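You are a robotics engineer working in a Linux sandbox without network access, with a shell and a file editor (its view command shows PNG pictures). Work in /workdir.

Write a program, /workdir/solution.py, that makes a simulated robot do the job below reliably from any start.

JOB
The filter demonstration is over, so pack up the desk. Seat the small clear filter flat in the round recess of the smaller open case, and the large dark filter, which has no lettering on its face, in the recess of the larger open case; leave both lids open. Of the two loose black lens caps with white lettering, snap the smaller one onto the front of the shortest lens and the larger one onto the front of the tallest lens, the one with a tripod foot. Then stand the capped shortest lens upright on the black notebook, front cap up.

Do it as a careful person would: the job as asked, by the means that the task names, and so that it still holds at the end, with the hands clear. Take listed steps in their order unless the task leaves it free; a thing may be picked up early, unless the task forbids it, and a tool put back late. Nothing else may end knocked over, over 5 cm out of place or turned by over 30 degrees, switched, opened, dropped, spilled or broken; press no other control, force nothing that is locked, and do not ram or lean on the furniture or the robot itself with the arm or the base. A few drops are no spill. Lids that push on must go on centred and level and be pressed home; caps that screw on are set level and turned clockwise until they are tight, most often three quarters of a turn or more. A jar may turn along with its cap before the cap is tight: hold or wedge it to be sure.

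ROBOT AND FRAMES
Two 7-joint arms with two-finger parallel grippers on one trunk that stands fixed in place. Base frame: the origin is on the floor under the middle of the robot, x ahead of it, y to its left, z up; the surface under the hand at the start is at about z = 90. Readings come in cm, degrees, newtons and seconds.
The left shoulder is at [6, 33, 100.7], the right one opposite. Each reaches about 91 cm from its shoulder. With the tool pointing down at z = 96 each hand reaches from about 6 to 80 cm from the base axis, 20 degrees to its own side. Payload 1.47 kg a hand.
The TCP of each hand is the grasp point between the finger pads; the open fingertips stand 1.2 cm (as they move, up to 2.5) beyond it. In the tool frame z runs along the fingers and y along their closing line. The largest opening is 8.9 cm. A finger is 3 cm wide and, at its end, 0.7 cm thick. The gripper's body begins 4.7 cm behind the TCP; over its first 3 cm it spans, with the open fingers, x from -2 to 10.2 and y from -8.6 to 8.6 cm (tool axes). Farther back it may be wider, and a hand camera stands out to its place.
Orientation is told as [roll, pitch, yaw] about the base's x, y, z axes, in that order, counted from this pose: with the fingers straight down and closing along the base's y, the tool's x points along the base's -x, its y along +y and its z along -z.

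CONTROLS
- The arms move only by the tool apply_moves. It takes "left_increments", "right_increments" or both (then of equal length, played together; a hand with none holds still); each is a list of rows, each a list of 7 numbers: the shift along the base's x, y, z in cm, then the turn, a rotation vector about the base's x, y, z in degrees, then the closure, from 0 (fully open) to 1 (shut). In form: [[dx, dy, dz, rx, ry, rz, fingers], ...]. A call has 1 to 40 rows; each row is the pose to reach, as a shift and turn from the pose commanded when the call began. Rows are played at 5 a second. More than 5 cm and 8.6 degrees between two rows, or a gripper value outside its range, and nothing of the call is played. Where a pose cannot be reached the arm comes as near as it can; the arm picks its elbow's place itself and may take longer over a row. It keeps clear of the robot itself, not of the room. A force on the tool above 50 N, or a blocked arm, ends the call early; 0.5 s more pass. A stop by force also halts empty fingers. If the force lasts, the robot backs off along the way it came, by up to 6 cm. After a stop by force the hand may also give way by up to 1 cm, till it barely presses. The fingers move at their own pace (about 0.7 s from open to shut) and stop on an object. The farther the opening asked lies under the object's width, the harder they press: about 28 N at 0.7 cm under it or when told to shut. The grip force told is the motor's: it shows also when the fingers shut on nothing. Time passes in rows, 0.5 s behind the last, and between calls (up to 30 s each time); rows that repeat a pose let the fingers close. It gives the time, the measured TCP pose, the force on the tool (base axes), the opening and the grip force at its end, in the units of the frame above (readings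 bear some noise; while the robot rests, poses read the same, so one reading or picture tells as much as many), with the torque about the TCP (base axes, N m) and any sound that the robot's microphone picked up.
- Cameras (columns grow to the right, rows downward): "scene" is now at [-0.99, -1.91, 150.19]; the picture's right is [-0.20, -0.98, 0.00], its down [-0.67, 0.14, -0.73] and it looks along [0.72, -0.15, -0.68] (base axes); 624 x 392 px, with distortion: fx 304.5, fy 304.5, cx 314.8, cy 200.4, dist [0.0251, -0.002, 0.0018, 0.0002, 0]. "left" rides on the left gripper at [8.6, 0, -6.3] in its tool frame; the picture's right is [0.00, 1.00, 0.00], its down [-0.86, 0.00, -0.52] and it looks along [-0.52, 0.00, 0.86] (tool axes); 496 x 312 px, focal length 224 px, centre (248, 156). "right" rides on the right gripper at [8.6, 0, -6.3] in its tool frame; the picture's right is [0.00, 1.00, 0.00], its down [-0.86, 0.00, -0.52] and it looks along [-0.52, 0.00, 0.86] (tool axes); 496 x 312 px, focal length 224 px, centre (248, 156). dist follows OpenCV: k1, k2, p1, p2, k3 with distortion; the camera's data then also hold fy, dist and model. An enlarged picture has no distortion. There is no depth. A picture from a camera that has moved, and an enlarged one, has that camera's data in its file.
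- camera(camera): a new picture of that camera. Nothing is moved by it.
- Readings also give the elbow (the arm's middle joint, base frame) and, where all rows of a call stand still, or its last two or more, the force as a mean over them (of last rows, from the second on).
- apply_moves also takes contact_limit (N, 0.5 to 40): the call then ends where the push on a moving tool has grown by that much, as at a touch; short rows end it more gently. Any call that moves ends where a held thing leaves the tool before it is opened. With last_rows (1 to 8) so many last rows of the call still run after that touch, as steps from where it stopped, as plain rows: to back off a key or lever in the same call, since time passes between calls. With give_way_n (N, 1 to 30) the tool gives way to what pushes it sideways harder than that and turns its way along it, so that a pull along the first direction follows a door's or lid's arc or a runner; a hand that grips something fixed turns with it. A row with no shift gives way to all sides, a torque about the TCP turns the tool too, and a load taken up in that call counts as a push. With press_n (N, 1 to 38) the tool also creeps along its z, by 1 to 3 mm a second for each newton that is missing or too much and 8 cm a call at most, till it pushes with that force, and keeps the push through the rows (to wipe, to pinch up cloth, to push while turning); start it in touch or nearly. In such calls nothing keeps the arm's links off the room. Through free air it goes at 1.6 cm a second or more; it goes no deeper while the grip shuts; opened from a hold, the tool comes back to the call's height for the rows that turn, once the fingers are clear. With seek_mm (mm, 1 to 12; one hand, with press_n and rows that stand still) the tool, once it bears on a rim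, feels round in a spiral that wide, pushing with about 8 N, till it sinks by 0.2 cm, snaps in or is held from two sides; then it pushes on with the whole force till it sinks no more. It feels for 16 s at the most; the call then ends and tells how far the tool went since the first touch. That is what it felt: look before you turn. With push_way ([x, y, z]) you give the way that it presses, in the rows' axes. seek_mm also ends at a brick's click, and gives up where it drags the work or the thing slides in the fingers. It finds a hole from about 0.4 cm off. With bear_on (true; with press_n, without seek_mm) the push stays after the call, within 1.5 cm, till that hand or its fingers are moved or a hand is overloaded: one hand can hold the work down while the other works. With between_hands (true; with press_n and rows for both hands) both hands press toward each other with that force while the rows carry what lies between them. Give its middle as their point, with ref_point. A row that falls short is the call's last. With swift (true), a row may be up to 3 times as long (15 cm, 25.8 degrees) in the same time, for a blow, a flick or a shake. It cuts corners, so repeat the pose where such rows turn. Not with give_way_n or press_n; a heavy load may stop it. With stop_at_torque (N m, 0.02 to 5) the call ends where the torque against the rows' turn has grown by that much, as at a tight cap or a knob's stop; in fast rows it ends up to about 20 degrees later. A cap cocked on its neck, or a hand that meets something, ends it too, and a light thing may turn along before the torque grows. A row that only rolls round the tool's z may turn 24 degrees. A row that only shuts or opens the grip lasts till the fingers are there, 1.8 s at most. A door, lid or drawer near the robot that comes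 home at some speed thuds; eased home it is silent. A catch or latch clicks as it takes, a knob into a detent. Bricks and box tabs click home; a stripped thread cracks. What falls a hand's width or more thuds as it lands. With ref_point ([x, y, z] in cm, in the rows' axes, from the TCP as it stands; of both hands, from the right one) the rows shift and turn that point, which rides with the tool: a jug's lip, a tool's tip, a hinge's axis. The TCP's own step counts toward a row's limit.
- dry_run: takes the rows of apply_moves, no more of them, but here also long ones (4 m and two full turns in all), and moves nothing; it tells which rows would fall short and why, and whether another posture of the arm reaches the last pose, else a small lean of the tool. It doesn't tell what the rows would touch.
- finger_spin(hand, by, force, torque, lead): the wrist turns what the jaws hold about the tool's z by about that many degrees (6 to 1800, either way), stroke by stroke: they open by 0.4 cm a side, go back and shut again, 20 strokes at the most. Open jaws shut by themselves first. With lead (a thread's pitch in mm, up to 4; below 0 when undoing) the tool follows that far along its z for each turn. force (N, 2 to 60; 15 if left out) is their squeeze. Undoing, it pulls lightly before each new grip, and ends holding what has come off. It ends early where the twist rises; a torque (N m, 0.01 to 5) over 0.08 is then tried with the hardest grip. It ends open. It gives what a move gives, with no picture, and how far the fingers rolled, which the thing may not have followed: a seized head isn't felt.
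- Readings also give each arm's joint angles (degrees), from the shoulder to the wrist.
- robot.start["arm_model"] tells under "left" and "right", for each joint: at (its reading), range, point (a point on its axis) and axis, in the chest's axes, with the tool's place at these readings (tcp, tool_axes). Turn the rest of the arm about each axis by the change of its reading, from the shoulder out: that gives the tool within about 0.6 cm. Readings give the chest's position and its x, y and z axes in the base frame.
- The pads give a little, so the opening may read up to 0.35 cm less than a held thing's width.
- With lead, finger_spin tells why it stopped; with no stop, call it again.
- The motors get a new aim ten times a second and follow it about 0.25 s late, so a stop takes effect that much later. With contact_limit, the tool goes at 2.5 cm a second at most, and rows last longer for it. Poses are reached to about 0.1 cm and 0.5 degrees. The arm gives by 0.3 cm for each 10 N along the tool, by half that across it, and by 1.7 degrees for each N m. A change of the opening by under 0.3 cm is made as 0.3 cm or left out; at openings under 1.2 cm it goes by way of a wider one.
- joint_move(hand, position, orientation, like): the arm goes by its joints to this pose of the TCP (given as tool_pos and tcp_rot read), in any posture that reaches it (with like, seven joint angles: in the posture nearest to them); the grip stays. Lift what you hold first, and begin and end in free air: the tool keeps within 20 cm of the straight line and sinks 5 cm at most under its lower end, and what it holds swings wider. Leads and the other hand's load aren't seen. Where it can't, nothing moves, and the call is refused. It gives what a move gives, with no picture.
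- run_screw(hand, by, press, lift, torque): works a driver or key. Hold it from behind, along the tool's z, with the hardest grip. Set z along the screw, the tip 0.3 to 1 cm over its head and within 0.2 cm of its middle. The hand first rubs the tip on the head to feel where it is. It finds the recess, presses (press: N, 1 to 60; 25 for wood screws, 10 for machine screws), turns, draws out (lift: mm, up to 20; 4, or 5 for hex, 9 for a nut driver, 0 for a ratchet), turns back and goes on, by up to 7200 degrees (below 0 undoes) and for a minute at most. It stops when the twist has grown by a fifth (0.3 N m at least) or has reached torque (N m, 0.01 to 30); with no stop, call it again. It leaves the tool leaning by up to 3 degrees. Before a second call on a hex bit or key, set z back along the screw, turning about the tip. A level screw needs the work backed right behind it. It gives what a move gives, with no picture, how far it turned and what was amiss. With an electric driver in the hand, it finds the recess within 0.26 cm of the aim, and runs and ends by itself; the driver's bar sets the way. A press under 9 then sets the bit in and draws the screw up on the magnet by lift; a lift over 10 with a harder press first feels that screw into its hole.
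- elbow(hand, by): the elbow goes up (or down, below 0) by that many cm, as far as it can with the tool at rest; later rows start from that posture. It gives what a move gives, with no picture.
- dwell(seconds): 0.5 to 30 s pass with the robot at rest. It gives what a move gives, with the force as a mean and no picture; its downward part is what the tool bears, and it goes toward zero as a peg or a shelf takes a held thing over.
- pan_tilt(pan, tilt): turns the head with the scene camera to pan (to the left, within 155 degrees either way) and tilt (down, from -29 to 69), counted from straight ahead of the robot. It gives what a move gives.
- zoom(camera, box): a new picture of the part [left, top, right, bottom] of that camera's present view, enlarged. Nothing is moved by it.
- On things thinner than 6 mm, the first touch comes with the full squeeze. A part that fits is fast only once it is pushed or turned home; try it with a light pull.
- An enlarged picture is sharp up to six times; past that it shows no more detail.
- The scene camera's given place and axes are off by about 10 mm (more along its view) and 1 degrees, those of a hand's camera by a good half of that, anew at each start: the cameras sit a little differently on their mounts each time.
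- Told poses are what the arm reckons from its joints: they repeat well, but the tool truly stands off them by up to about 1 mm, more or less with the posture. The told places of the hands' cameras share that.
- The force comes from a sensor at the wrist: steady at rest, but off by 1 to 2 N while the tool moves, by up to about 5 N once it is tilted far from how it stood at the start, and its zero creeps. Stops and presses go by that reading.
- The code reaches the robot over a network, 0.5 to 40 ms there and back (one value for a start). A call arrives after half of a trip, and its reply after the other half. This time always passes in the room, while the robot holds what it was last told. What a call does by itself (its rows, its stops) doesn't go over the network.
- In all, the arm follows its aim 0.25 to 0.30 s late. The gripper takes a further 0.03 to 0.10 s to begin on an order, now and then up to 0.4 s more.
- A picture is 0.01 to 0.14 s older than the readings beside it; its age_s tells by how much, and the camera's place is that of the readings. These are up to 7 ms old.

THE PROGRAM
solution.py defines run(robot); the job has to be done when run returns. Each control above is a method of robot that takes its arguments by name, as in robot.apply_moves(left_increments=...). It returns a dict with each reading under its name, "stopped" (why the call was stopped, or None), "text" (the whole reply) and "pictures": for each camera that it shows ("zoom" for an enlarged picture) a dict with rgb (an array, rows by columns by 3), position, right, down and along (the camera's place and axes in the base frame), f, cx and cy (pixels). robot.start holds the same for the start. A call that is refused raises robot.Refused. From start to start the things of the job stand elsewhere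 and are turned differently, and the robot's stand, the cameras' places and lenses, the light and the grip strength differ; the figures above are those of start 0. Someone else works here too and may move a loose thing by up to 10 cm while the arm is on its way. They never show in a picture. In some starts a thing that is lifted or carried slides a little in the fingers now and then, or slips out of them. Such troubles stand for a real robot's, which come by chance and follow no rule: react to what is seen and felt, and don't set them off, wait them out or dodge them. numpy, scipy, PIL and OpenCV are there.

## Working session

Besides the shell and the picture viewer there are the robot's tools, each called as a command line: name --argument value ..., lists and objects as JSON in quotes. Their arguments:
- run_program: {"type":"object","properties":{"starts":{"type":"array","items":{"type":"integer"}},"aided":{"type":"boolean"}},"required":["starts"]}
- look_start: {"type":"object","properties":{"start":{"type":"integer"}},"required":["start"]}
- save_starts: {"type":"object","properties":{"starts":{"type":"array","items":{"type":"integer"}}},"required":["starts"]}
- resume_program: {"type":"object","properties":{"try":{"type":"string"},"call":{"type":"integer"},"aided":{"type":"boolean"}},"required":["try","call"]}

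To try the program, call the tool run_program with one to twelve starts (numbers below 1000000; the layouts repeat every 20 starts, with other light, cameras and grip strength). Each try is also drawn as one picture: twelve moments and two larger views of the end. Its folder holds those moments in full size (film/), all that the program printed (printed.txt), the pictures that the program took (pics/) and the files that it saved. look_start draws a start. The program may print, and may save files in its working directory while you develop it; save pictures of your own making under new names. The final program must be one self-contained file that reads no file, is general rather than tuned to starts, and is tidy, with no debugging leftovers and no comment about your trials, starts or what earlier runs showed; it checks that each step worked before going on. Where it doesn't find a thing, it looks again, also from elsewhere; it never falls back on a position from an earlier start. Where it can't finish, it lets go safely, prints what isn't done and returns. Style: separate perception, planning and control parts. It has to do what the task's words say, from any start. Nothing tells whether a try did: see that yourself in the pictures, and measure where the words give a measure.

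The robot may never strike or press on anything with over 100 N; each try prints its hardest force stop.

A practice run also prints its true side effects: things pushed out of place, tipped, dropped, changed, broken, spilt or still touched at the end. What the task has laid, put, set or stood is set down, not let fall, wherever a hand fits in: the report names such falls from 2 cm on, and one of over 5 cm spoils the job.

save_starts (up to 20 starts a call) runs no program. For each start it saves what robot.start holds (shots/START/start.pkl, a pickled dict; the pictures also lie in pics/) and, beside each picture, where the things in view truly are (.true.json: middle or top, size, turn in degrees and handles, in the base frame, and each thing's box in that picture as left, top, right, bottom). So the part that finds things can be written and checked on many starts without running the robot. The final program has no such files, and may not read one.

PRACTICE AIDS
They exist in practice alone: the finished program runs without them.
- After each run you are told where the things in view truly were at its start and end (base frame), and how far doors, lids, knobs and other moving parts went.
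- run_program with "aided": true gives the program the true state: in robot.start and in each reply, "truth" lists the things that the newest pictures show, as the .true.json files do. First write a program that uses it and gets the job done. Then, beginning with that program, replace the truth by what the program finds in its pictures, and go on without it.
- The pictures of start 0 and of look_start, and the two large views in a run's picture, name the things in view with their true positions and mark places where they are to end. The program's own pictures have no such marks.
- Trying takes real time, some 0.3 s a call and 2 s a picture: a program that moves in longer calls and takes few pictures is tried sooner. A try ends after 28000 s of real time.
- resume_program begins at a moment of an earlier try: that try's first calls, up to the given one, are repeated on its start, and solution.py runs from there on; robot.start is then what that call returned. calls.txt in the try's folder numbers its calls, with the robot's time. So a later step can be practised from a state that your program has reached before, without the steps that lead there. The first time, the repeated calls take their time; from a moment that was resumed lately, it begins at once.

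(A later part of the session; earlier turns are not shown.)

```bash
cd /workdir; cat src/a_head.py src/b1_views.py
```

```text
"""Pack up the desk after a filter demonstration.

Seats both filters in their open cases, snaps both front caps on and stands the capped short
lens on the notebook.  Lengths are in cm, angles in degrees, forces in N, all in the base frame.

Parts: geometry, perception (pictures -> poses), planning (poses -> clear paths),
control (paths -> robot calls) and the job, which checks each step before it takes the next.
"""
from dataclasses import dataclass, field, replace
from itertools import islice, product

import cv2
import numpy as np
from scipy.ndimage import gaussian_filter1d, maximum_filter
from scipy.optimize import least_squares
from scipy.spatial.transform import Rotation

# ======================================================================================
# Geometry
# ======================================================================================

UP = np.array([0.0, 0.0, 1.0])
TOOL_DOWN = np.diag([-1.0, 1.0, -1.0])
FULL_GAP = 8.9


def norm(v):
    return float(np.linalg.norm(v))


def unit(v):
    return np.asarray(v, float) / norm(v)


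def heading(degrees):
    return np.array([np.cos(np.radians(degrees)), np.sin(np.radians(degrees)), 0.0])


def bearing(v):
    return float(np.degrees(np.arctan2(v[1], v[0])))


def wrapped(degrees, period=360.0):
    return (degrees + period / 2) % period - period / 2


def flat(v):
    return np.array([v[0], v[1], 0.0])


def skew(v):
    return np.array([[0, -v[2], v[1]], [v[2], 0, -v[0]], [-v[1], v[0], 0]])


def about(axis, degrees):
    k, a = skew(axis), np.radians(degrees)
    return np.eye(3) + np.sin(a) * k + (1 - np.cos(a)) * k @ k


def leaning(up):
    """The shortest turn that takes the vertical to the direction up."""
    k = skew([-up[1], up[0], 0.0])
    return np.eye(3) + k + k @ k / (1 + up[2])


def tilt_of(up):
    return float(np.degrees(np.arccos(np.clip(up[2], -1, 1))))


def tip_reach(gap):
    """How far the fingertips stand beyond the TCP; their linkage swings on 5.5 cm arms."""
    return float(np.sqrt(5.5 ** 2 - (gap / 2 - 0.9) ** 2) - 2.97)


@dataclass(frozen=True)
class Pose:
    """A tool pose.  The yaw is not wrapped, so it also tells the way round; up is minus the tool's z."""
    at: np.ndarray
    yaw: float
    up: np.ndarray = field(default_factory=UP.copy)

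    @property
    def axes(self):
        return leaning(self.up) @ about(UP, self.yaw) @ TOOL_DOWN

    def raised(self, height):
        return replace(self, at=self.at + height * self.up)

    def shifted(self, by):
        return replace(self, at=self.at + by)

    def at_height(self, z):
        return replace(self, at=np.array([self.at[0], self.at[1], z]))

    def towards(self, other, share):
        return Pose(self.at + share * (other.at - self.at), self.yaw + share * (other.yaw - self.yaw),
                    unit(self.up + share * (other.up - self.up)))


def between(start, waypoints, step=4.0, turn=7.5):
    """Evenly spaced poses from start (left out) through the waypoints."""
    poses = []
    for goal in waypoints:
        swing = abs(goal.yaw - start.yaw) + np.degrees(norm(goal.up - start.up))
        count = int(np.ceil(max(norm(goal.at - start.at) / step, swing / turn, 1e-6)))
        poses += [start.towards(goal, k / count) for k in range(1, count + 1)]
        start = goal
    return poses

# ======================================================================================
# Perception: pictures
# ======================================================================================

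class Mount:
    """How a camera truly sits against its told place: a shift (cm) and a turn (rad) in its own axes.

    The gains undo its colour cast; they bring the desk in a first picture to the colour of wood."""
    WOOD = np.array([1.0, 0.86, 0.53])

    def __init__(self, picture):
        colours = cv2.GaussianBlur(np.asarray(picture["rgb"], np.float32), (0, 0), 1.5).reshape(-1, 3)
        warmth = colours[:, 0] - colours[:, 2]
        desk = np.median(colours[warmth >= np.percentile(warmth, 95)], axis=0) + 1
        self.error, self.gains = np.zeros(6), np.float32(self.WOOD * desk[0] / desk)


class View:
    """A picture without distortion, and its camera."""

    def __init__(self, picture, mount):
        self.rgb = np.asarray(picture["rgb"], np.float32) * mount.gains
        self.size = self.rgb.shape[1::-1]
        self.f, self.centre = float(picture["f"]), np.array([picture["cx"], picture["cy"]], float) - 0.5
        self.told_at = np.array(picture["position"], float)
        u, _, v = np.linalg.svd(np.array([picture["right"], picture["down"], picture["along"]], float).T)
        self.told_axes, self.mount = u @ v, mount
        self.covered = np.zeros(self.rgb.shape[:2], np.uint8)

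    def frame(self, error=None):
        error = self.mount.error if error is None else error
        return self.told_at + self.told_axes @ error[:3], self.told_axes @ Rotation.from_rotvec(error[3:]).as_matrix()

    @property
    def at(self):
        return self.frame()[0]

    def depth(self, points):
        at, axes = self.frame()
        return (points - at) @ axes[:, 2]

    def project(self, points):
        at, axes = self.frame()
        local = (points - at) @ axes
        return self.centre + self.f * local[..., :2] / np.maximum(local[..., 2:], 0.5)

    def shows(self, points):
        return bool((np.abs(self.project(points) - self.centre) < self.centre).all())

    def rays(self, pixels, error=None):
        at, axes = self.frame(error)
        return at, np.concatenate([(pixels - self.centre) / self.f, np.ones_like(pixels[..., :1])], -1) @ axes.T

    def on_plane(self, pixels, z):
        at, rays = self.rays(np.asarray(pixels, float))
        return at + rays * ((z - at[2]) / rays[..., 2:])

    def sample(self, image, pixels, outside=np.nan):
        """Values of an image (of this picture's size) at pixels given as an array [..., n, 2]."""
        grid = np.clip(pixels, -9, 9999).reshape(-1, pixels.shape[-2], 2).astype(np.float32)
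        values = [cv2.remap(image, part, None, cv2.INTER_LINEAR, borderMode=cv2.BORDER_CONSTANT,
                            borderValue=(outside,) * 4) for part in np.array_split(grid, len(grid) // 30000 + 1)]
        return np.concatenate(values).reshape(pixels.shape[:-1] + image.shape[2:])

    def hull_mask(self, point_sets):
        """The pixels that the convex hulls of some sets of points take up."""
        mask = np.zeros(self.rgb.shape[:2], np.uint8)
        for points in point_sets:
            points = points[self.depth(points) > 0.5]
            if len(points) > 2:
                pixels = np.clip(self.project(points) * 8, -1e5, 1e5).astype(np.int32)
                cv2.fillConvexPoly(mask, cv2.convexHull(pixels), 1, shift=3)
        return mask

    def cover(self, point_sets):
        """Marks what is hidden behind the robot or another body."""
        self.covered |= self.hull_mask(point_sets)


def ball_hulls(balls):
    ring = heading_ring(8)
    sphere = np.vstack([ring, ring[:, ::-1], ring[:, [0, 2, 1]]])
    return [ball[:3] + 1.1 * ball[3] * sphere for ball in balls]


def finger_hulls(pose, gap):
    """What the fingers hide, as sets of points."""
    tip = tip_reach(gap)
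    return [pose.at + np.array([(x, side * y, z) for x in (-1.75, 1.75) for y in (gap / 2 - 0.2, gap / 2 + thick)
                                for z in (tip - back, tip - 5)]) @ pose.axes.T
            for side in (-1, 1) for thick, back in ((0.95, -0.2), (1.7, 0.8))]


# ======================================================================================
# Perception: fitting round bodies to their outlines
# ======================================================================================

class Shape:
    """A body of revolution, from (height, radius) pairs.  A hollow one is a light patch seen through a dark wall.

    A low one is hugged by its shadow, from which only the wood's colour tells it."""

    def __init__(self, profile, hollow=False):
        self.corners, self.hollow = np.array(profile, float), hollow
        self.profile = np.vstack([np.linspace(a, b, int(abs(b[0] - a[0]) / 0.3) + 2)
                                  for a, b in zip(self.corners, self.corners[1:])])
        self.height, self.radius = self.corners[:, 0].max(), self.corners[:, 1].max()
        self.low = self.height < 1 and not hollow

    def circles(self, at, up=UP, grown=0.0):
        around = heading_ring(72) @ leaning(up).T
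        return [at + z * up + (r + grown) * around for z, r in self.corners]

    def hulls(self, at, up=UP, grown=0.0):
        circles = self.circles(at, up, grown)
        return [np.vstack(pair) for pair in zip(circles, circles[1:])]

    def mask(self, view, at, up=UP):
        if self.hollow:
            return np.minimum.reduce([view.hull_mask([circle]) for circle in self.circles(at, up)])
        return view.hull_mask(self.hulls(at, up))

    def miss(self, origin, rays, at, up):
        """How far each ray passes outside the outline."""
        axes = leaning(up)
        origin, rays = (origin - at) @ axes, rays @ axes
        along = (self.profile[:, 0] - origin[2]) / rays[:, 2:]
        beyond = np.hypot(origin[0] + along * rays[:, :1], origin[1] + along * rays[:, 1:2]) - self.profile[:, 1]
        return beyond.max(1) if self.hollow else beyond.min(1)


def heading_ring(count):
    angles = np.linspace(0, 2 * np.pi, count, endpoint=False)
    return np.column_stack([np.cos(angles), np.sin(angles), np.zeros(count)])


EDGE_POINTS, EDGE_FLOOR, EDGE_STEP = 160, 70.0, 0.15
WARMTH, WARMTH_FLOOR = 3.0, 15.0


def trace(view, shape, at, up, reach):
    """Edge pixels within reach (cm) of a body's expected outline, and the number of places that were in view."""
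    contours, _ = cv2.findContours(shape.mask(view, at, up), cv2.RETR_EXTERNAL, cv2.CHAIN_APPROX_NONE)
    line = max(contours, key=len)[:, 0].astype(float) if contours else np.empty((0, 2))
    if len(line) < 30:
        return np.empty((0, 2)), 0
    line = gaussian_filter1d(line, max(1.5, len(line) / 200), axis=0, mode="wrap")
    along = np.roll(line, -1, 0) - np.roll(line, 1, 0)
    picked = np.linspace(0, len(line), EDGE_POINTS, endpoint=False).astype(int)
    line, along = line[picked], along[picked] / np.linalg.norm(along[picked], axis=1, keepdims=True)
    lighter = along[:, ::-1] * ([1, -1] if shape.hollow else [-1, 1])

    span = max(1.5, reach * view.f / view.depth(at + shape.height * up))
    offsets = np.arange(-np.ceil(span) - 3, np.ceil(span) + 3.1, 0.5)
    pixels = line[:, None] + offsets[:, None] * lighter[:, None]
    colours = np.where(view.covered[..., None] > 0, np.nan, view.rgb).astype(np.float32)
    strips = np.mean([view.sample(colours, pixels + side * along[:, None]) for side in (-1, 0, 1)], 0)
    seen = ~np.isnan(strips).any((1, 2))
    if not seen.any():
        return np.empty((0, 2)), 0
    line, lighter = line[seen], lighter[seen]
    red, green, blue = np.moveaxis(gaussian_filter1d(strips[seen], 1.0, axis=1), -1, 0)
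    light, warmth = (red + green) / 2, np.maximum(red - blue, 0) * shape.low
    level = np.log(light + EDGE_FLOOR) + WARMTH * warmth / (red + blue + WARMTH_FLOOR)

    rows = np.arange(len(line))[:, None]
    rise = (level[:, 6:] - level[:, :-6])[:, 3:-3]
    best = (rise * (1 - 0.3 * (offsets[6:-6] / offsets[-7]) ** 2)).argmax(1)
    near = best[:, None] + 6 + np.arange(-4, 5)
    slope = np.maximum(np.gradient(light + 2 * warmth, axis=1)[rows, near], 0) ** 2
    found = (slope * offsets[near]).sum(1) / (slope.sum(1) + 1e-9)
    sharp = rise[rows[:, 0], best] > EDGE_STEP
    return (line + found[:, None] * lighter)[sharp], int(seen.sum())


@dataclass(frozen=True)
class Fit:
    """A round body's pose, the share of its outline in view, and the least share of that in any view that fits."""
    at: np.ndarray
    up: np.ndarray
    seen: float = 0.0
    support: float = 0.0


def fit(shape, views, at, up=UP, height=0.02, tilt=0.05, reaches=(0.6, 0.3, 0.12, 0.08), mount=None):
    """Fits a body to its outlines.  Its height and tilt may be off by about so much; a given mount is fitted too."""
    prior = np.r_[at, up[:2], np.zeros(6 if mount else 0)]
    spread = np.r_[9, 9, height, [np.radians(tilt)] * 2, [0.6] * 3, [0.012] * 3][:len(prior)]
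    state = np.r_[at, up[:2], mount.error if mount else []]

    def pose(x):
        return x[:3], np.r_[x[3:5], np.sqrt(max(0.1, 1 - x[3:5] @ x[3:5]))]

    def misses(x):
        return np.concatenate([shape.miss(*view.rays(edge, x[5:] if mount else None), *pose(x))
                               for view, (edge, _) in zip(views, traces)])

    for reach in reaches:
        traces = [trace(view, shape, *pose(state), reach) for view in views]
        if sum(len(edge) for edge, _ in traces) < 20:
            return Fit(at, up)
        for scale in (reach / 2, reach / 4, reach / 6, reach / 6):
            miss = misses(state)
            slopes = np.column_stack([(misses(state + 1e-4 * step) - miss) / 1e-4 for step in np.eye(len(state))])
            weighted = slopes.T / (1 + (miss / scale) ** 2) / max(0.07, reach / 2) ** 2
            state = state - np.linalg.solve(weighted @ slopes + np.diag(spread ** -2),
                                            weighted @ miss + (state - prior) / spread ** 2)
        if mount:
            mount.error = state[5:]
    seen = np.array([count for _, count in traces])
    close = np.split(np.abs(misses(state)) < max(0.06, reaches[-1] / 2), np.cumsum([len(e) for e, _ in traces])[:-1])
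    support = min((part.sum() / count for part, count in zip(close, seen) if count > 20), default=0.0)
    return Fit(*pose(state), seen.mean() / EDGE_POINTS, support)
```

```bash
cd /workdir; cat src/b2_things.py
```

```text
# ======================================================================================
# Perception: the things of the job, and finding them in a picture
# ======================================================================================

@dataclass(eq=False)
class Thing:
    """A thing and its place: the middle of its underside (of a case: of the recess's floor).

    The yaw points to a case's lid, to a lens's tripod foot or along the notebook.  The doubt is how far the
    place may be off, slid how far the robot has pushed the thing, and the host what it has been put on.
    A fallen thing has slipped out of the fingers and may lie on anything.
    """
    name: str
    kind: str
    shape: Shape
    half: tuple = (0.0, 0.0)
    at: np.ndarray = None
    up: np.ndarray = field(default_factory=UP.copy)
    yaw: float = 0.0
    doubt: float = np.inf
    slid: np.ndarray = field(default_factory=lambda: np.zeros(3))
    held: bool = False
    lost: bool = False
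    fallen: bool = False
    face_down: bool = False
    host: "Thing" = None

    @property
    def found(self):
        return self.at is not None and not self.lost

    @property
    def rest_height(self):
        return RECESS_FLOOR if self.kind == "case" else 0.0

    @property
    def width(self):
        return 2 * self.shape.radius

    @property
    def top(self):
        return self.at + self.shape.height * self.up

    def turn_over(self):
        self.face_down = not self.face_down
        self.shape = Shape([(self.shape.height - z, radius) for z, radius in self.shape.corners[::-1]])

    def offset(self, x, y, z=0.0):
        return self.at + about(UP, self.yaw) @ [x, y, z]

    def box(self, x, y, z):
        return np.array([self.offset(*corner) for corner in product(x, y, z)])

    def hulls(self, grown=0.0):
        """What it hides in a picture, as sets of points."""
        a, b = np.add(self.half, grown)
        if self.kind in ("case", "book"):
            return [self.box((-a, a), (-b, b), (0, self.shape.height))]
        hulls = self.shape.hulls(self.at, self.up, grown)
        if self.shape is TALL_LENS:
            hulls += [self.box((0, 7.8), (-1.1, 1.1), (6.2, 7.9)), self.box((7.1, 7.9), (-1.7, 1.7), (6.2, 14.1))]
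        return hulls


RECESS_FLOOR, CASE_WALL = 0.32, 0.38
CAP_SKIRT, CAP_HEIGHT = 0.28, 0.45
LETTERING = 0.06
SHORT_LENS = Shape([(0, 3.17), (1.4, 3.2), (2.7, 3.5), (4.3, 3.62), (4.3, 3.68), (5.5, 3.67), (5.5, 3.48), (6.0, 3.48),
                    (6.0, 3.2), (6.3, 3.2)])
MIDDLE_LENS = Shape([(0, 3.2), (1.4, 3.3), (4, 4.1), (12.5, 4.2)])
TALL_LENS = Shape([(0, 3.12), (1.4, 3.3), (3.5, 3.5), (4, 3.78), (6, 3.8), (6.5, 4.16), (15, 4.22), (18, 4.3),
                   (21, 4.33), (21, 4.21), (22.2, 4.21)])


def filter_shape(radius, height):
    return Shape([(0, radius - 0.09), (0.2, radius - 0.09), (0.2, radius), (height, radius)])


def cap_shape(radius):
    return Shape([(0, radius - 0.21), (CAP_SKIRT, radius - 0.21), (CAP_SKIRT, radius), (0.63, radius),
                  (0.73, radius - 0.08)])


def recess_shape(radius):
    return Shape([(0, radius), (0.25, radius)], hollow=True)


def desk_things():
    """The things, in the order in which they are best told from one another."""
    return [Thing("notebook", "book", Shape([(0, 13), (1.3, 13)]), half=(10.5, 7.75)),
            Thing("tall lens", "lens", TALL_LENS),
            Thing("spare lens", "lens", MIDDLE_LENS),
            Thing("large case", "case", recess_shape(4.04), half=(4.85, 4.5)),
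            Thing("small case", "case", recess_shape(3.09), half=(3.9, 3.55)),
            Thing("short lens", "lens", SHORT_LENS),
            Thing("large cap", "cap", cap_shape(3.96)),
            Thing("dark filter", "dark filter", filter_shape(3.935, 0.72)),
            Thing("small cap", "cap", cap_shape(3.01)),
            Thing("clear filter", "clear filter", filter_shape(2.99, 0.67))]


def ramp(values, zero, one):
    return np.clip((values - zero) / (one - zero), 0, 1)


def mean_seen(values, least=0.5):
    """The mean over the last axis of what is not NaN; NaN where too little is left."""
    seen = np.isfinite(values).sum(-1)
    return np.where(seen >= max(1, least * values.shape[-1]), np.nansum(values, -1) / np.maximum(seen, 1), np.nan)


@dataclass(frozen=True)
class Match:
    """A thing as a picture seems to show it, and whether all of it is in the picture."""
    quality: float
    guess: Thing
    whole: bool


class Search:
    """Scores places on the desk for each kind of thing, by how dark, white or wooden a picture is around them."""

    def __init__(self, view, desk_height):
        self.view, self.desk_height = view, desk_height
        red, green, blue = np.moveaxis(cv2.GaussianBlur(view.rgb, (0, 0), 0.6), -1, 0)
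        wood = (red - blue > 0.17 * (red + blue)) & (green > 0.7 * red) & (red > 50) & (view.covered == 0)
        self.desk = np.zeros(red.shape, np.uint8)
        self.maps = {name: np.full(red.shape, np.nan, np.float32) for name in ("light", "dark", "white", "wood")}
        if wood.mean() < 0.03:
            return
        wood &= red > 0.5 * np.median(red[wood])
        _, patches, sizes, _ = cv2.connectedComponentsWithStats(cv2.erode(np.uint8(wood), np.ones((3, 3))))
        large = np.flatnonzero(sizes[1:, -1] > 0.1 * sizes[1:, -1].max(initial=0)) + 1
        if len(large):
            cv2.fillConvexPoly(self.desk, cv2.convexHull(cv2.findNonZero(np.uint8(np.isin(patches, large)))), 1)
        nearby = [cv2.resize(cv2.GaussianBlur(cv2.resize(np.float32(part), (62, 39), interpolation=cv2.INTER_AREA),
                                              (0, 0), 3), view.size) for part in (red * wood, wood)]
        level = red * (nearby[1] + 0.01) / (nearby[0] + 0.01 * np.median(red[wood]))
        bluish = (blue + 4) / (red + 8) / np.median(blue[wood] / red[wood])
        grey = ramp(bluish, 1.3, 1.65)
        dark = np.maximum(ramp(level, 0.45, 0.3), grey * ramp(level, 0.65, 0.5))
        white = grey * ramp(level, 0.5, 0.65)
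        wall = ramp(bluish, 2.8, 3.4) * (self.desk == 0)
        hidden = np.where(view.covered > 0, np.nan, 0)
        maps = dict(light=np.log(red + green + 20), dark=dark * (1 - wall), white=white, wood=1 - dark - white)
        self.maps = {name: np.float32(values + hidden) for name, values in maps.items()}
        self.maps["light"][self.desk == 0] = self.maps["wood"][self.desk == 0] = np.nan

    def leave_out(self, thing, grown=0.2):
        """What a known thing takes up in the picture no longer counts for or against any other."""
        taken = self.view.hull_mask(thing.hulls(grown)) > 0
        for values in self.maps.values():
            values[taken] = np.nan

    def read(self, name, points):
        if not len(points):
            return np.zeros(points.shape[:-1])
        return self.view.sample(self.maps[name], self.view.project(points))

    def places(self, step, near=None, within=None):
        """A grid of the places on the desk that are in the picture."""
        middle, within = (np.array([45.0, 0.0]), 90.0) if within is None else (near, within)
        ticks = np.arange(-within, within + step / 2, step)
        x, y = np.meshgrid(middle[0] + ticks, middle[1] + ticks)
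        grid = np.stack([x, y, np.full_like(x, self.desk_height)], -1)
        inside = (self.view.sample(self.desk, self.view.project(grid), 0) > 0) & (self.view.depth(grid) > 3)
        return grid[inside & (np.hypot(x - middle[0], y - middle[1]) <= within)]

    def ring(self, name, places, radius, z, count=24):
        return self.read(name, places[:, None] + radius * heading_ring(count) + z * UP)

    def step_across(self, lighter, darker):
        return mean_seen(np.clip((np.minimum.reduce(lighter) - np.minimum.reduce(darker)) / 0.6, -0.5, 1), 0.45)

    def score_disc(self, thing, places):
        r = thing.shape.radius
        outside = np.maximum(*(self.ring("light", places, r + 0.55, z) for z in (0.0, 0.8)))
        edge = self.step_across([outside], [self.ring("light", places, r - 0.45, 0.4)])
        face = np.hstack([self.ring("wood", places, share * r, 0.4, 12) for share in (0.45, 0.75)])
        return edge * (1 - mean_seen(face))

    def score_hoop(self, thing, places):
        r = thing.shape.radius
        edge = self.step_across([self.ring("light", places, r + gap, 0.35) for gap in (-1.2, 0.8)],
                                [self.ring("light", places, r + gap, 0.35) for gap in (-0.35, -0.1, 0.1)])
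        return edge if thing.fallen else edge * np.sqrt(mean_seen(self.ring("wood", places, r + 1.0, 0.2), 0.3))

    def score_case(self, thing, places):
        r = thing.shape.radius
        edge = self.step_across([self.ring("light", places, r - 0.55, 0.4)],
                                [self.ring("light", places, r + gap, 0.5) for gap in (0.05, 0.3)])
        corners = np.sort(np.nan_to_num(self.ring("dark", places, 1.25 * r, 0.4), nan=0.5))[:, -6:].mean(1)
        return edge * (1 - mean_seen(self.ring("wood", places, 0.6 * r, 0.4))) * corners

    def score_lens(self, thing, places):
        """The inside of the expected silhouette should be dark, and wood should lie all round it."""
        view, shape = self.view, thing.shape
        away = places - view.at
        away[:, 2] = 0
        away /= np.linalg.norm(away, axis=1, keepdims=True) + 1e-9
        sideways = np.cross(UP, away)

        def read(name, grown):
            heights = np.linspace(0.12, 0.88, 6) * shape.height
            spots = [(side, z) for z in heights for side in (-90, 90)]
            spots += [(a, shape.height - 0.5) for a in range(-75, 76, 25)] + [(a, 0.5) for a in range(120, 241, 30)]
            angle, z = np.radians([a for a, _ in spots])[:, None], np.array([z for _, z in spots])
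            points = places[:, None] + z[:, None] * UP + (np.interp(z, *shape.corners.T)[:, None] + grown) * (
                np.cos(angle) * away[:, None] + np.sin(angle) * sideways[:, None])
            values = self.read(name, points)
            if grown > 0:
                for height, radius in shape.corners[[len(shape.corners) // 2, -1]]:
                    level = view.at + (points - view.at) * ((self.desk_height + height - view.at[2])
                                                            / (points[..., 2:] - view.at[2]))
                    values[np.linalg.norm((level - places[:, None])[..., :2], axis=-1) < radius + 0.3] = np.nan
            return values

        inside = mean_seen(np.hstack([read("dark", -0.8), read("dark", -2.2)]), 0.7)
        return ramp(inside, 0.4, 1) * ramp(mean_seen(read("wood", 0.9), 0.3), 0.3, 1)

    def score_book(self, thing, places, yaw, shown=0.6):
        def read(name, grown, z):
            (a, b), ticks = np.add(thing.half, grown), np.linspace(-0.85, 0.85, 6)
            spots = [spot for t in ticks for side in (-1, 1) for spot in ((a * t, b * side, z), (a * side, b * t, z))]
            return mean_seen(self.read(name, places[:, None] + np.array(spots) @ about(UP, yaw).T), shown)

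        return (1 - read("wood", -0.7, 0.7)) * (1 - read("wood", -4.0, 1.3)) * read("wood", 1.2, 0.7)

    def candidates(self, thing, near=None, within=None):
        """The best few places for a thing, as (score, place, yaw), best first."""
        places = self.places(dict(book=1.5, lens=0.8).get(thing.kind, 0.4), near, within)
        if thing.kind == "clear filter":
            rings = [self.ring("light", places, radius, 0.35, 12) for radius in (1.7, 2.85, 4.0)]
            places = places[self.step_across(rings[::2], rings[1:2]) > 0.1]
        else:
            places = places[mean_seen(self.ring("wood", places, 1.8, 0.4, 6), 0.3) < 0.45]
        yaws = np.arange(0, 180, 7.5) if thing.kind == "book" else [0.0]
        scores = np.array([self.score(thing, places, yaw) for yaw in yaws]).reshape(len(yaws), -1)
        found = []
        while len(found) < 4 and scores.max(initial=0) > 0.2:
            turn, place = np.unravel_index(scores.argmax(), scores.shape)
            found.append(self.sharpen(thing, places[place], yaws[turn]))
            scores[:, np.linalg.norm(places - places[place], axis=1) < thing.shape.radius] = 0
        return sorted(found, key=lambda candidate: -candidate[0])

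    def score(self, thing, places, yaw):
        if thing.kind == "book":
            return np.nan_to_num(self.score_book(thing, places, yaw))
        method = {"lens": self.score_lens, "case": self.score_case, "clear filter": self.score_hoop}
        return np.nan_to_num(method.get(thing.kind, self.score_disc)(thing, places))

    def sharpen(self, thing, place, yaw):
        """The middle of the plateau of scores around a candidate."""
        ticks = np.linspace(-1, 1, 9) * dict(book=1.6, lens=1.0).get(thing.kind, 0.5)
        places = place + np.array([(x, y, 0) for x in ticks for y in ticks])
        yaws = yaw + (np.linspace(-6, 6, 7) if thing.kind == "book" else np.zeros(1))
        scores = np.array([self.score(thing, places, turn) for turn in yaws])
        weights = np.maximum(scores - 0.95 * scores.max(), 0) + 1e-12
        weights /= weights.sum()
        return float(scores.max()), weights.sum(0) @ places + thing.rest_height * UP, float(weights.sum(1) @ yaws)

    def match(self, thing, within, least=None):
        """The best match for a thing near its place or, wholly in the picture, anywhere; or None."""
        least = least or (0.6 if thing.shape is TALL_LENS else 0.7)
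        for score, at, yaw in self.candidates(thing, thing.at, within):
            guess = replace(thing, at=at, up=UP, yaw=yaw if thing.kind == "book" else thing.yaw)
            whole = self.view.shows(np.vstack(guess.hulls()))
            if score >= least and (whole or within) and (support := self.outline_support(guess, least)):
                return Match(score * support, guess, whole)
        return None

    def outline_support(self, guess, least):
        """How well a round thing's outline fits, or 0 if that or its lettering is wrong; moves the guess onto it."""
        view = self.view
        if guess.kind == "book":
            return 0.8
        found = fit(guess.shape, [view], guess.at, height=0.5, reaches=(0.9, 0.5, 0.3))
        if found.seen < 0.45 or found.support < least - (0.25 if guess.kind == "lens" else 0.1):
            return 0.0
        if guess.kind == "dark filter" or guess.kind == "cap" and not (guess.fallen or guess.face_down):
            if (lettering(view, replace(guess, at=found.at)) > LETTERING) != (guess.kind == "cap"):
                return 0.0
        lift = guess.shape.height * UP
        guess.at = view.on_plane(view.project(found.at + lift), guess.top[2]) - lift
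        return found.support

    def lid_direction(self, case):
        """The dark tray has four corners, and the lid beside it bears a white label."""
        (a, b), yaws = case.half, np.arange(0, 360, 2.0)
        turns = np.array([about(UP, yaw) for yaw in yaws])

        def read(name, spots):
            points = case.at + np.einsum("tij,pj->tpi", turns, spots)
            return np.nan_to_num(self.read(name, points), nan=0.4).mean(1)

        corners = [(x * (a - back), y * (b - side), 0.1) for x in (-1, 1) for y in (-1, 1)
                   for back, side in ((0.7, 0.7), (0.7, 1.3), (1.3, 0.7))]
        label = [(x * a, y * b, 0.3) for x in (1.3, 1.8, 2.3, 2.8) for y in (-0.7, -0.3, 0.1)]
        clear = [(x * a, y * b, 0.3) for x in (1.3, 2.0, 2.8) for y in (-1.15, 0.55)]
        scores = read("dark", corners) + read("white", label) - 0.5 * read("white", clear)
        return float(yaws[gaussian_filter1d(scores, 1.5, mode="wrap").argmax()])

    def foot_direction(self, lens):
        """The direction of a lens's tripod foot and how well it shows (0 to 1)."""
        yaws = np.arange(0, 360, 3.0)
        barrel = self.view.hull_mask(lens.shape.hulls(lens.at, UP, 0.4)) > 0
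        dark = np.where(barrel, np.nan, self.maps["dark"]).astype(np.float32)
        foot = [(7.5, y, z) for y in (-1.1, 0, 1.1) for z in (7, 9, 11, 13)]
        foot += [(x, y, 7.1) for x in (5, 5.8, 6.6) for y in (-0.5, 0.5)]
        points = lens.at + np.einsum("tij,pj->tpi", np.array([about(UP, yaw) for yaw in yaws]), foot)
        values = self.view.sample(dark, self.view.project(points))
        scores = gaussian_filter1d(np.nan_to_num(2 * values - 1).mean(1), 1.0, mode="wrap")
        return float(yaws[scores.argmax()]), float(scores.max())


def light_strokes(view, disc, extent=0.75):
    """A grid in the plane of a disc's face, in radii, and what stands out as thin and light at its points."""
    x, y = np.meshgrid(*[np.arange(-extent, extent + 0.01, 0.01875)] * 2)
    grid = np.dstack([x, y, 0 * x])
    pixels = view.project(disc.top + disc.shape.radius * grid @ leaning(disc.up).T)
    light = cv2.GaussianBlur(np.log(view.sample(view.rgb, pixels, 999.0).sum(-1) + 30), (0, 0), 1.0)
    return grid, cv2.morphologyEx(light, cv2.MORPH_TOPHAT, cv2.getStructuringElement(cv2.MORPH_ELLIPSE, (17, 17)))


def lettering(view, disc):
    """How much a light line of text stands out across the middle of a dark disc."""
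    (grid, strokes), best = light_strokes(view, disc), 0.0
    for angle in range(0, 180, 10):
        along, across = grid @ heading(angle), np.abs(grid @ heading(angle + 90))
        band = [strokes[(across < 0.15) & (abs(along - part) < 0.09)].mean() for part in (-0.3, -0.15, 0.15, 0.3)]
        beside = strokes[(abs(across - 0.45) < 0.075) & (abs(along) < 0.45)].mean()
        best = max(best, float(min(band) - beside))
    return best


def centred_on_text(view, cap):
    """How much a cap's face shows text and nothing around it, and its place with the text in the middle."""
    for _ in range(4):
        grid, strokes = light_strokes(view, cap)
        spread = np.linalg.norm(grid, axis=-1)
        text = np.maximum(strokes[spread < 0.6] - strokes[spread < 0.6].max() / 3, 0) + 1e-9
        cap = replace(cap, at=cap.at + cap.shape.radius * text @ grid[spread < 0.6] / text.sum())
    return lettering(view, cap) - 2 * strokes[(spread > 0.6) & (spread < 0.75)].mean(), cap.at


def lettered_place(views, cap, within):
    """Where all pictures show a cap's lettering, near a guess and as high as that; or None."""
    reach = within / cap.shape.radius
    grids, maps = zip(*(light_strokes(view, cap, reach + 0.75) for view in views))
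    strokes = np.min([cv2.GaussianBlur(values, (0, 0), 13) for values in maps], axis=0)
    peaks = (strokes == maximum_filter(strokes, 21)) & (np.linalg.norm(grids[0], axis=-1) < reach)
    best, place = 0.0, None
    for peak in grids[0][peaks][np.argsort(-strokes[peaks])[:12]]:
        guess = replace(cap, at=cap.at + cap.shape.radius * peak)
        merits, places = zip(*(centred_on_text(view, guess) for view in views))
        note("lettered", np.round(merits, 2), np.round(places, 1).tolist(), level=1)
        if min(merits) > best and norm(np.ptp(places, axis=0)) < 1.0:
            best, place = min(merits), np.mean(places, axis=0)
    return place


class Desk:
    """What is known of the things on the desk."""
    FARTHEST_MOVE = 15.0
    PARTLY_SEEN = 3.5

    def __init__(self):
        self.height, self.felt, self.things, self.search, self.seen = 90.0, False, desk_things(), None, []

    def __getitem__(self, name):
        return next(thing for thing in self.things if thing.name == name)

    def present(self, *without):
        return [t for t in self.things if t.at is not None and not t.held and all(t.name != o.name for o in without)]

    def standing(self, *without):
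        return [t for t in self.present(*without) if not t.host]

    def set_height(self, height):
        note("desk height", height)
        for thing in self.present():
            thing.at = thing.at + (height - self.height) * UP
        self.height, self.felt = height, True

    def filled(self, thing):
        return any(other.host is thing for other in self.things)

    def take_in(self, view, doubt):
        """Confirms known things in a wide picture, then looks in what is left for the unknown and the moved."""
        search, open_questions, self.seen = Search(view, self.height), [], []
        for thing in self.things:
            if thing.fallen and thing.shape.low and (match := self.match_fallen(thing, view)):
                self.adopt(search, thing, match, doubt)
        for thing in self.things:
            if thing.held or thing in self.seen or (thing.host and thing.kind != "lens"):
                continue
            if thing.host or (thing.kind == "case" and self.filled(thing)):
                search.leave_out(thing)
            elif thing.at is not None and (match := search.match(thing, min(thing.doubt + doubt + 0.8, 5.0), 0.45)):
                self.adopt(search, thing, match, doubt)
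            else:
                open_questions.append(thing)
        while matches := [(match, thing) for thing in open_questions if thing not in self.seen
                          if (match := search.match(thing, self.FARTHEST_MOVE if thing.found else None))]:
            match, thing = max(matches, key=lambda pair: pair[0].quality)
            self.adopt(search, thing, match, doubt)
        for thing in open_questions:
            if thing.found and thing not in self.seen:
                search.leave_out(thing, min(thing.doubt + doubt, 1.0))
        self.search = search

    def match_fallen(self, thing, view):
        """Looks for a cap or filter near where it fell, also on the cases and the notebook."""
        search = Search(view, self.height)
        for other in self.present(thing):
            if other.kind not in ("case", "book"):
                search.leave_out(other)
        return search.match(thing, self.FARTHEST_MOVE if thing.lost else thing.doubt + 2.0, 0.5)

    def adopt(self, search, thing, match, doubt):
        """Takes over where a picture shows a thing, unless its place is known better."""
        guess = match.guess
        doubt = doubt if match.whole else max(doubt, self.PARTLY_SEEN)
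        moved = not thing.found or norm(flat(guess.at - thing.at)) > thing.doubt + doubt + 0.8
        if moved or doubt <= thing.doubt:
            thing.at, thing.up, thing.yaw, thing.doubt = guess.at, UP, guess.yaw, doubt
            if thing.kind == "case":
                thing.yaw = search.lid_direction(thing)
            if thing.shape is TALL_LENS:
                yaw, shown = search.foot_direction(thing)
                thing.yaw = yaw if shown > 0.25 else thing.yaw
        search.leave_out(replace(guess, yaw=thing.yaw))
        self.seen.append(thing)
        thing.lost = False
        note("seen", thing.name, round(match.quality, 2), guess.at.round(2), round(thing.yaw), "MOVED" * moved, level=1 - moved)

    def lies_flat(self, thing):
        return thing.at[2] - self.height - thing.rest_height < 0.17

    def recognise(self, thing, view, settle=True):
        """Whether a close picture shows a thing about where it should be; if so, it is put where it shows."""
        freedom = (0.1, 0.05) if thing.kind == "lens" and settle and not thing.fallen else (0.5, 4.0)
        found = fit(thing.shape, [view], thing.at, thing.up, *freedom, (min(thing.doubt, 1.5) + 0.6, 0.6, 0.3, 0.15))
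        note("recognise", thing.name, found.at.round(2), round(found.support, 2), round(found.seen, 2), level=1)
        if found.support < 0.5 or found.seen < 0.4:
            return False
        if settle:
            thing.at, thing.up, thing.doubt = found.at, found.up, min(thing.doubt, 0.5)
        return True

    def fix_mount(self, thing, views, mount):
        """Fits a camera's mount to its pictures of one thing, but for its place along the tool."""
        found = fit(thing.shape, views, thing.at, UP, 0.02, 5.0 if thing.kind == "case" else 0.05,
                    (1.4, 0.9, 0.5, 0.3, 0.12, 0.08), mount)
        note("mount", mount.error.round(3), thing, found)
        if found.support < 0.6:
            mount.error = np.zeros(6)
            return False
        thing.at, thing.up, thing.doubt = found.at, found.up, 0.4
        return True

    def fix_mount_height(self, thing, views, mount):
        """Fits a camera's place along the tool to its pictures of a thing that lies flat."""
        found = fit(thing.shape, views, thing.at, UP, 1.0, reaches=(0.9, 0.5, 0.3, 0.12, 0.08))
        note("mount height", thing, found)
        if found.support > 0.5:
            mount.error[:3] += (self.height + thing.rest_height - found.at[2]) * UP @ views[0].told_axes
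        return found.support > 0.5

    def fix_pose(self, thing, views):
        """Fits place, height and tilt to close pictures from several sides, which also show a fallen cap's side."""
        if thing.kind == "cap" and thing.fallen:
            if (max(lettering(view, thing) for view in views) < LETTERING) != thing.face_down:
                thing.turn_over()
        found = max((fit(thing.shape, views, thing.at, thing.up, 0.5, 5.0, (first, first / 2, 0.12, 0.08))
                     for first in (0.6, 0.3)), key=lambda result: result.support)
        level = fit(thing.shape, views, flat(found.at) + (self.height + thing.rest_height) * UP)
        note("measured", thing, found, level)
        if tilt_of(found.up) < 7 if thing.kind == "lens" else self.lies_flat(replace(thing, at=found.at)):
            found = level
        if found.support < (0.4 if thing.fallen else 0.5):
            return False
        thing.at, thing.up, thing.doubt = found.at, found.up, 0.1
        return True

    def fix_place(self, thing, view):
        """Sharpens a measured thing's place by one more picture, unless it is no longer there."""
        found = fit(thing.shape, [view], thing.at, thing.up, reaches=(0.4, 0.15, 0.08))
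        note("confirmed", thing, found)
        if found.support < 0.5 or found.support * found.seen < 0.2 or norm(found.at - thing.at) > 0.4:
            return False
        thing.at = found.at
        return True

    def still_there(self, book, view):
        """Whether the part of the notebook that a picture shows is where it was."""
        score = Search(view, self.height).score_book(book, book.at[None], book.yaw, 0.2)[0]
        note("notebook there", score)
        return not score < 0.6

    def cluttered(self, points):
        """For each point, how far the last wide picture shows something unknown there, or no desk (0 to 1)."""
        pixels = self.search.view.project(points[None])
        dark = np.nan_to_num(self.search.view.sample(self.search.maps["dark"], pixels))
        return np.maximum(dark, self.search.view.sample(self.search.desk, pixels, 1) == 0)[0]
```

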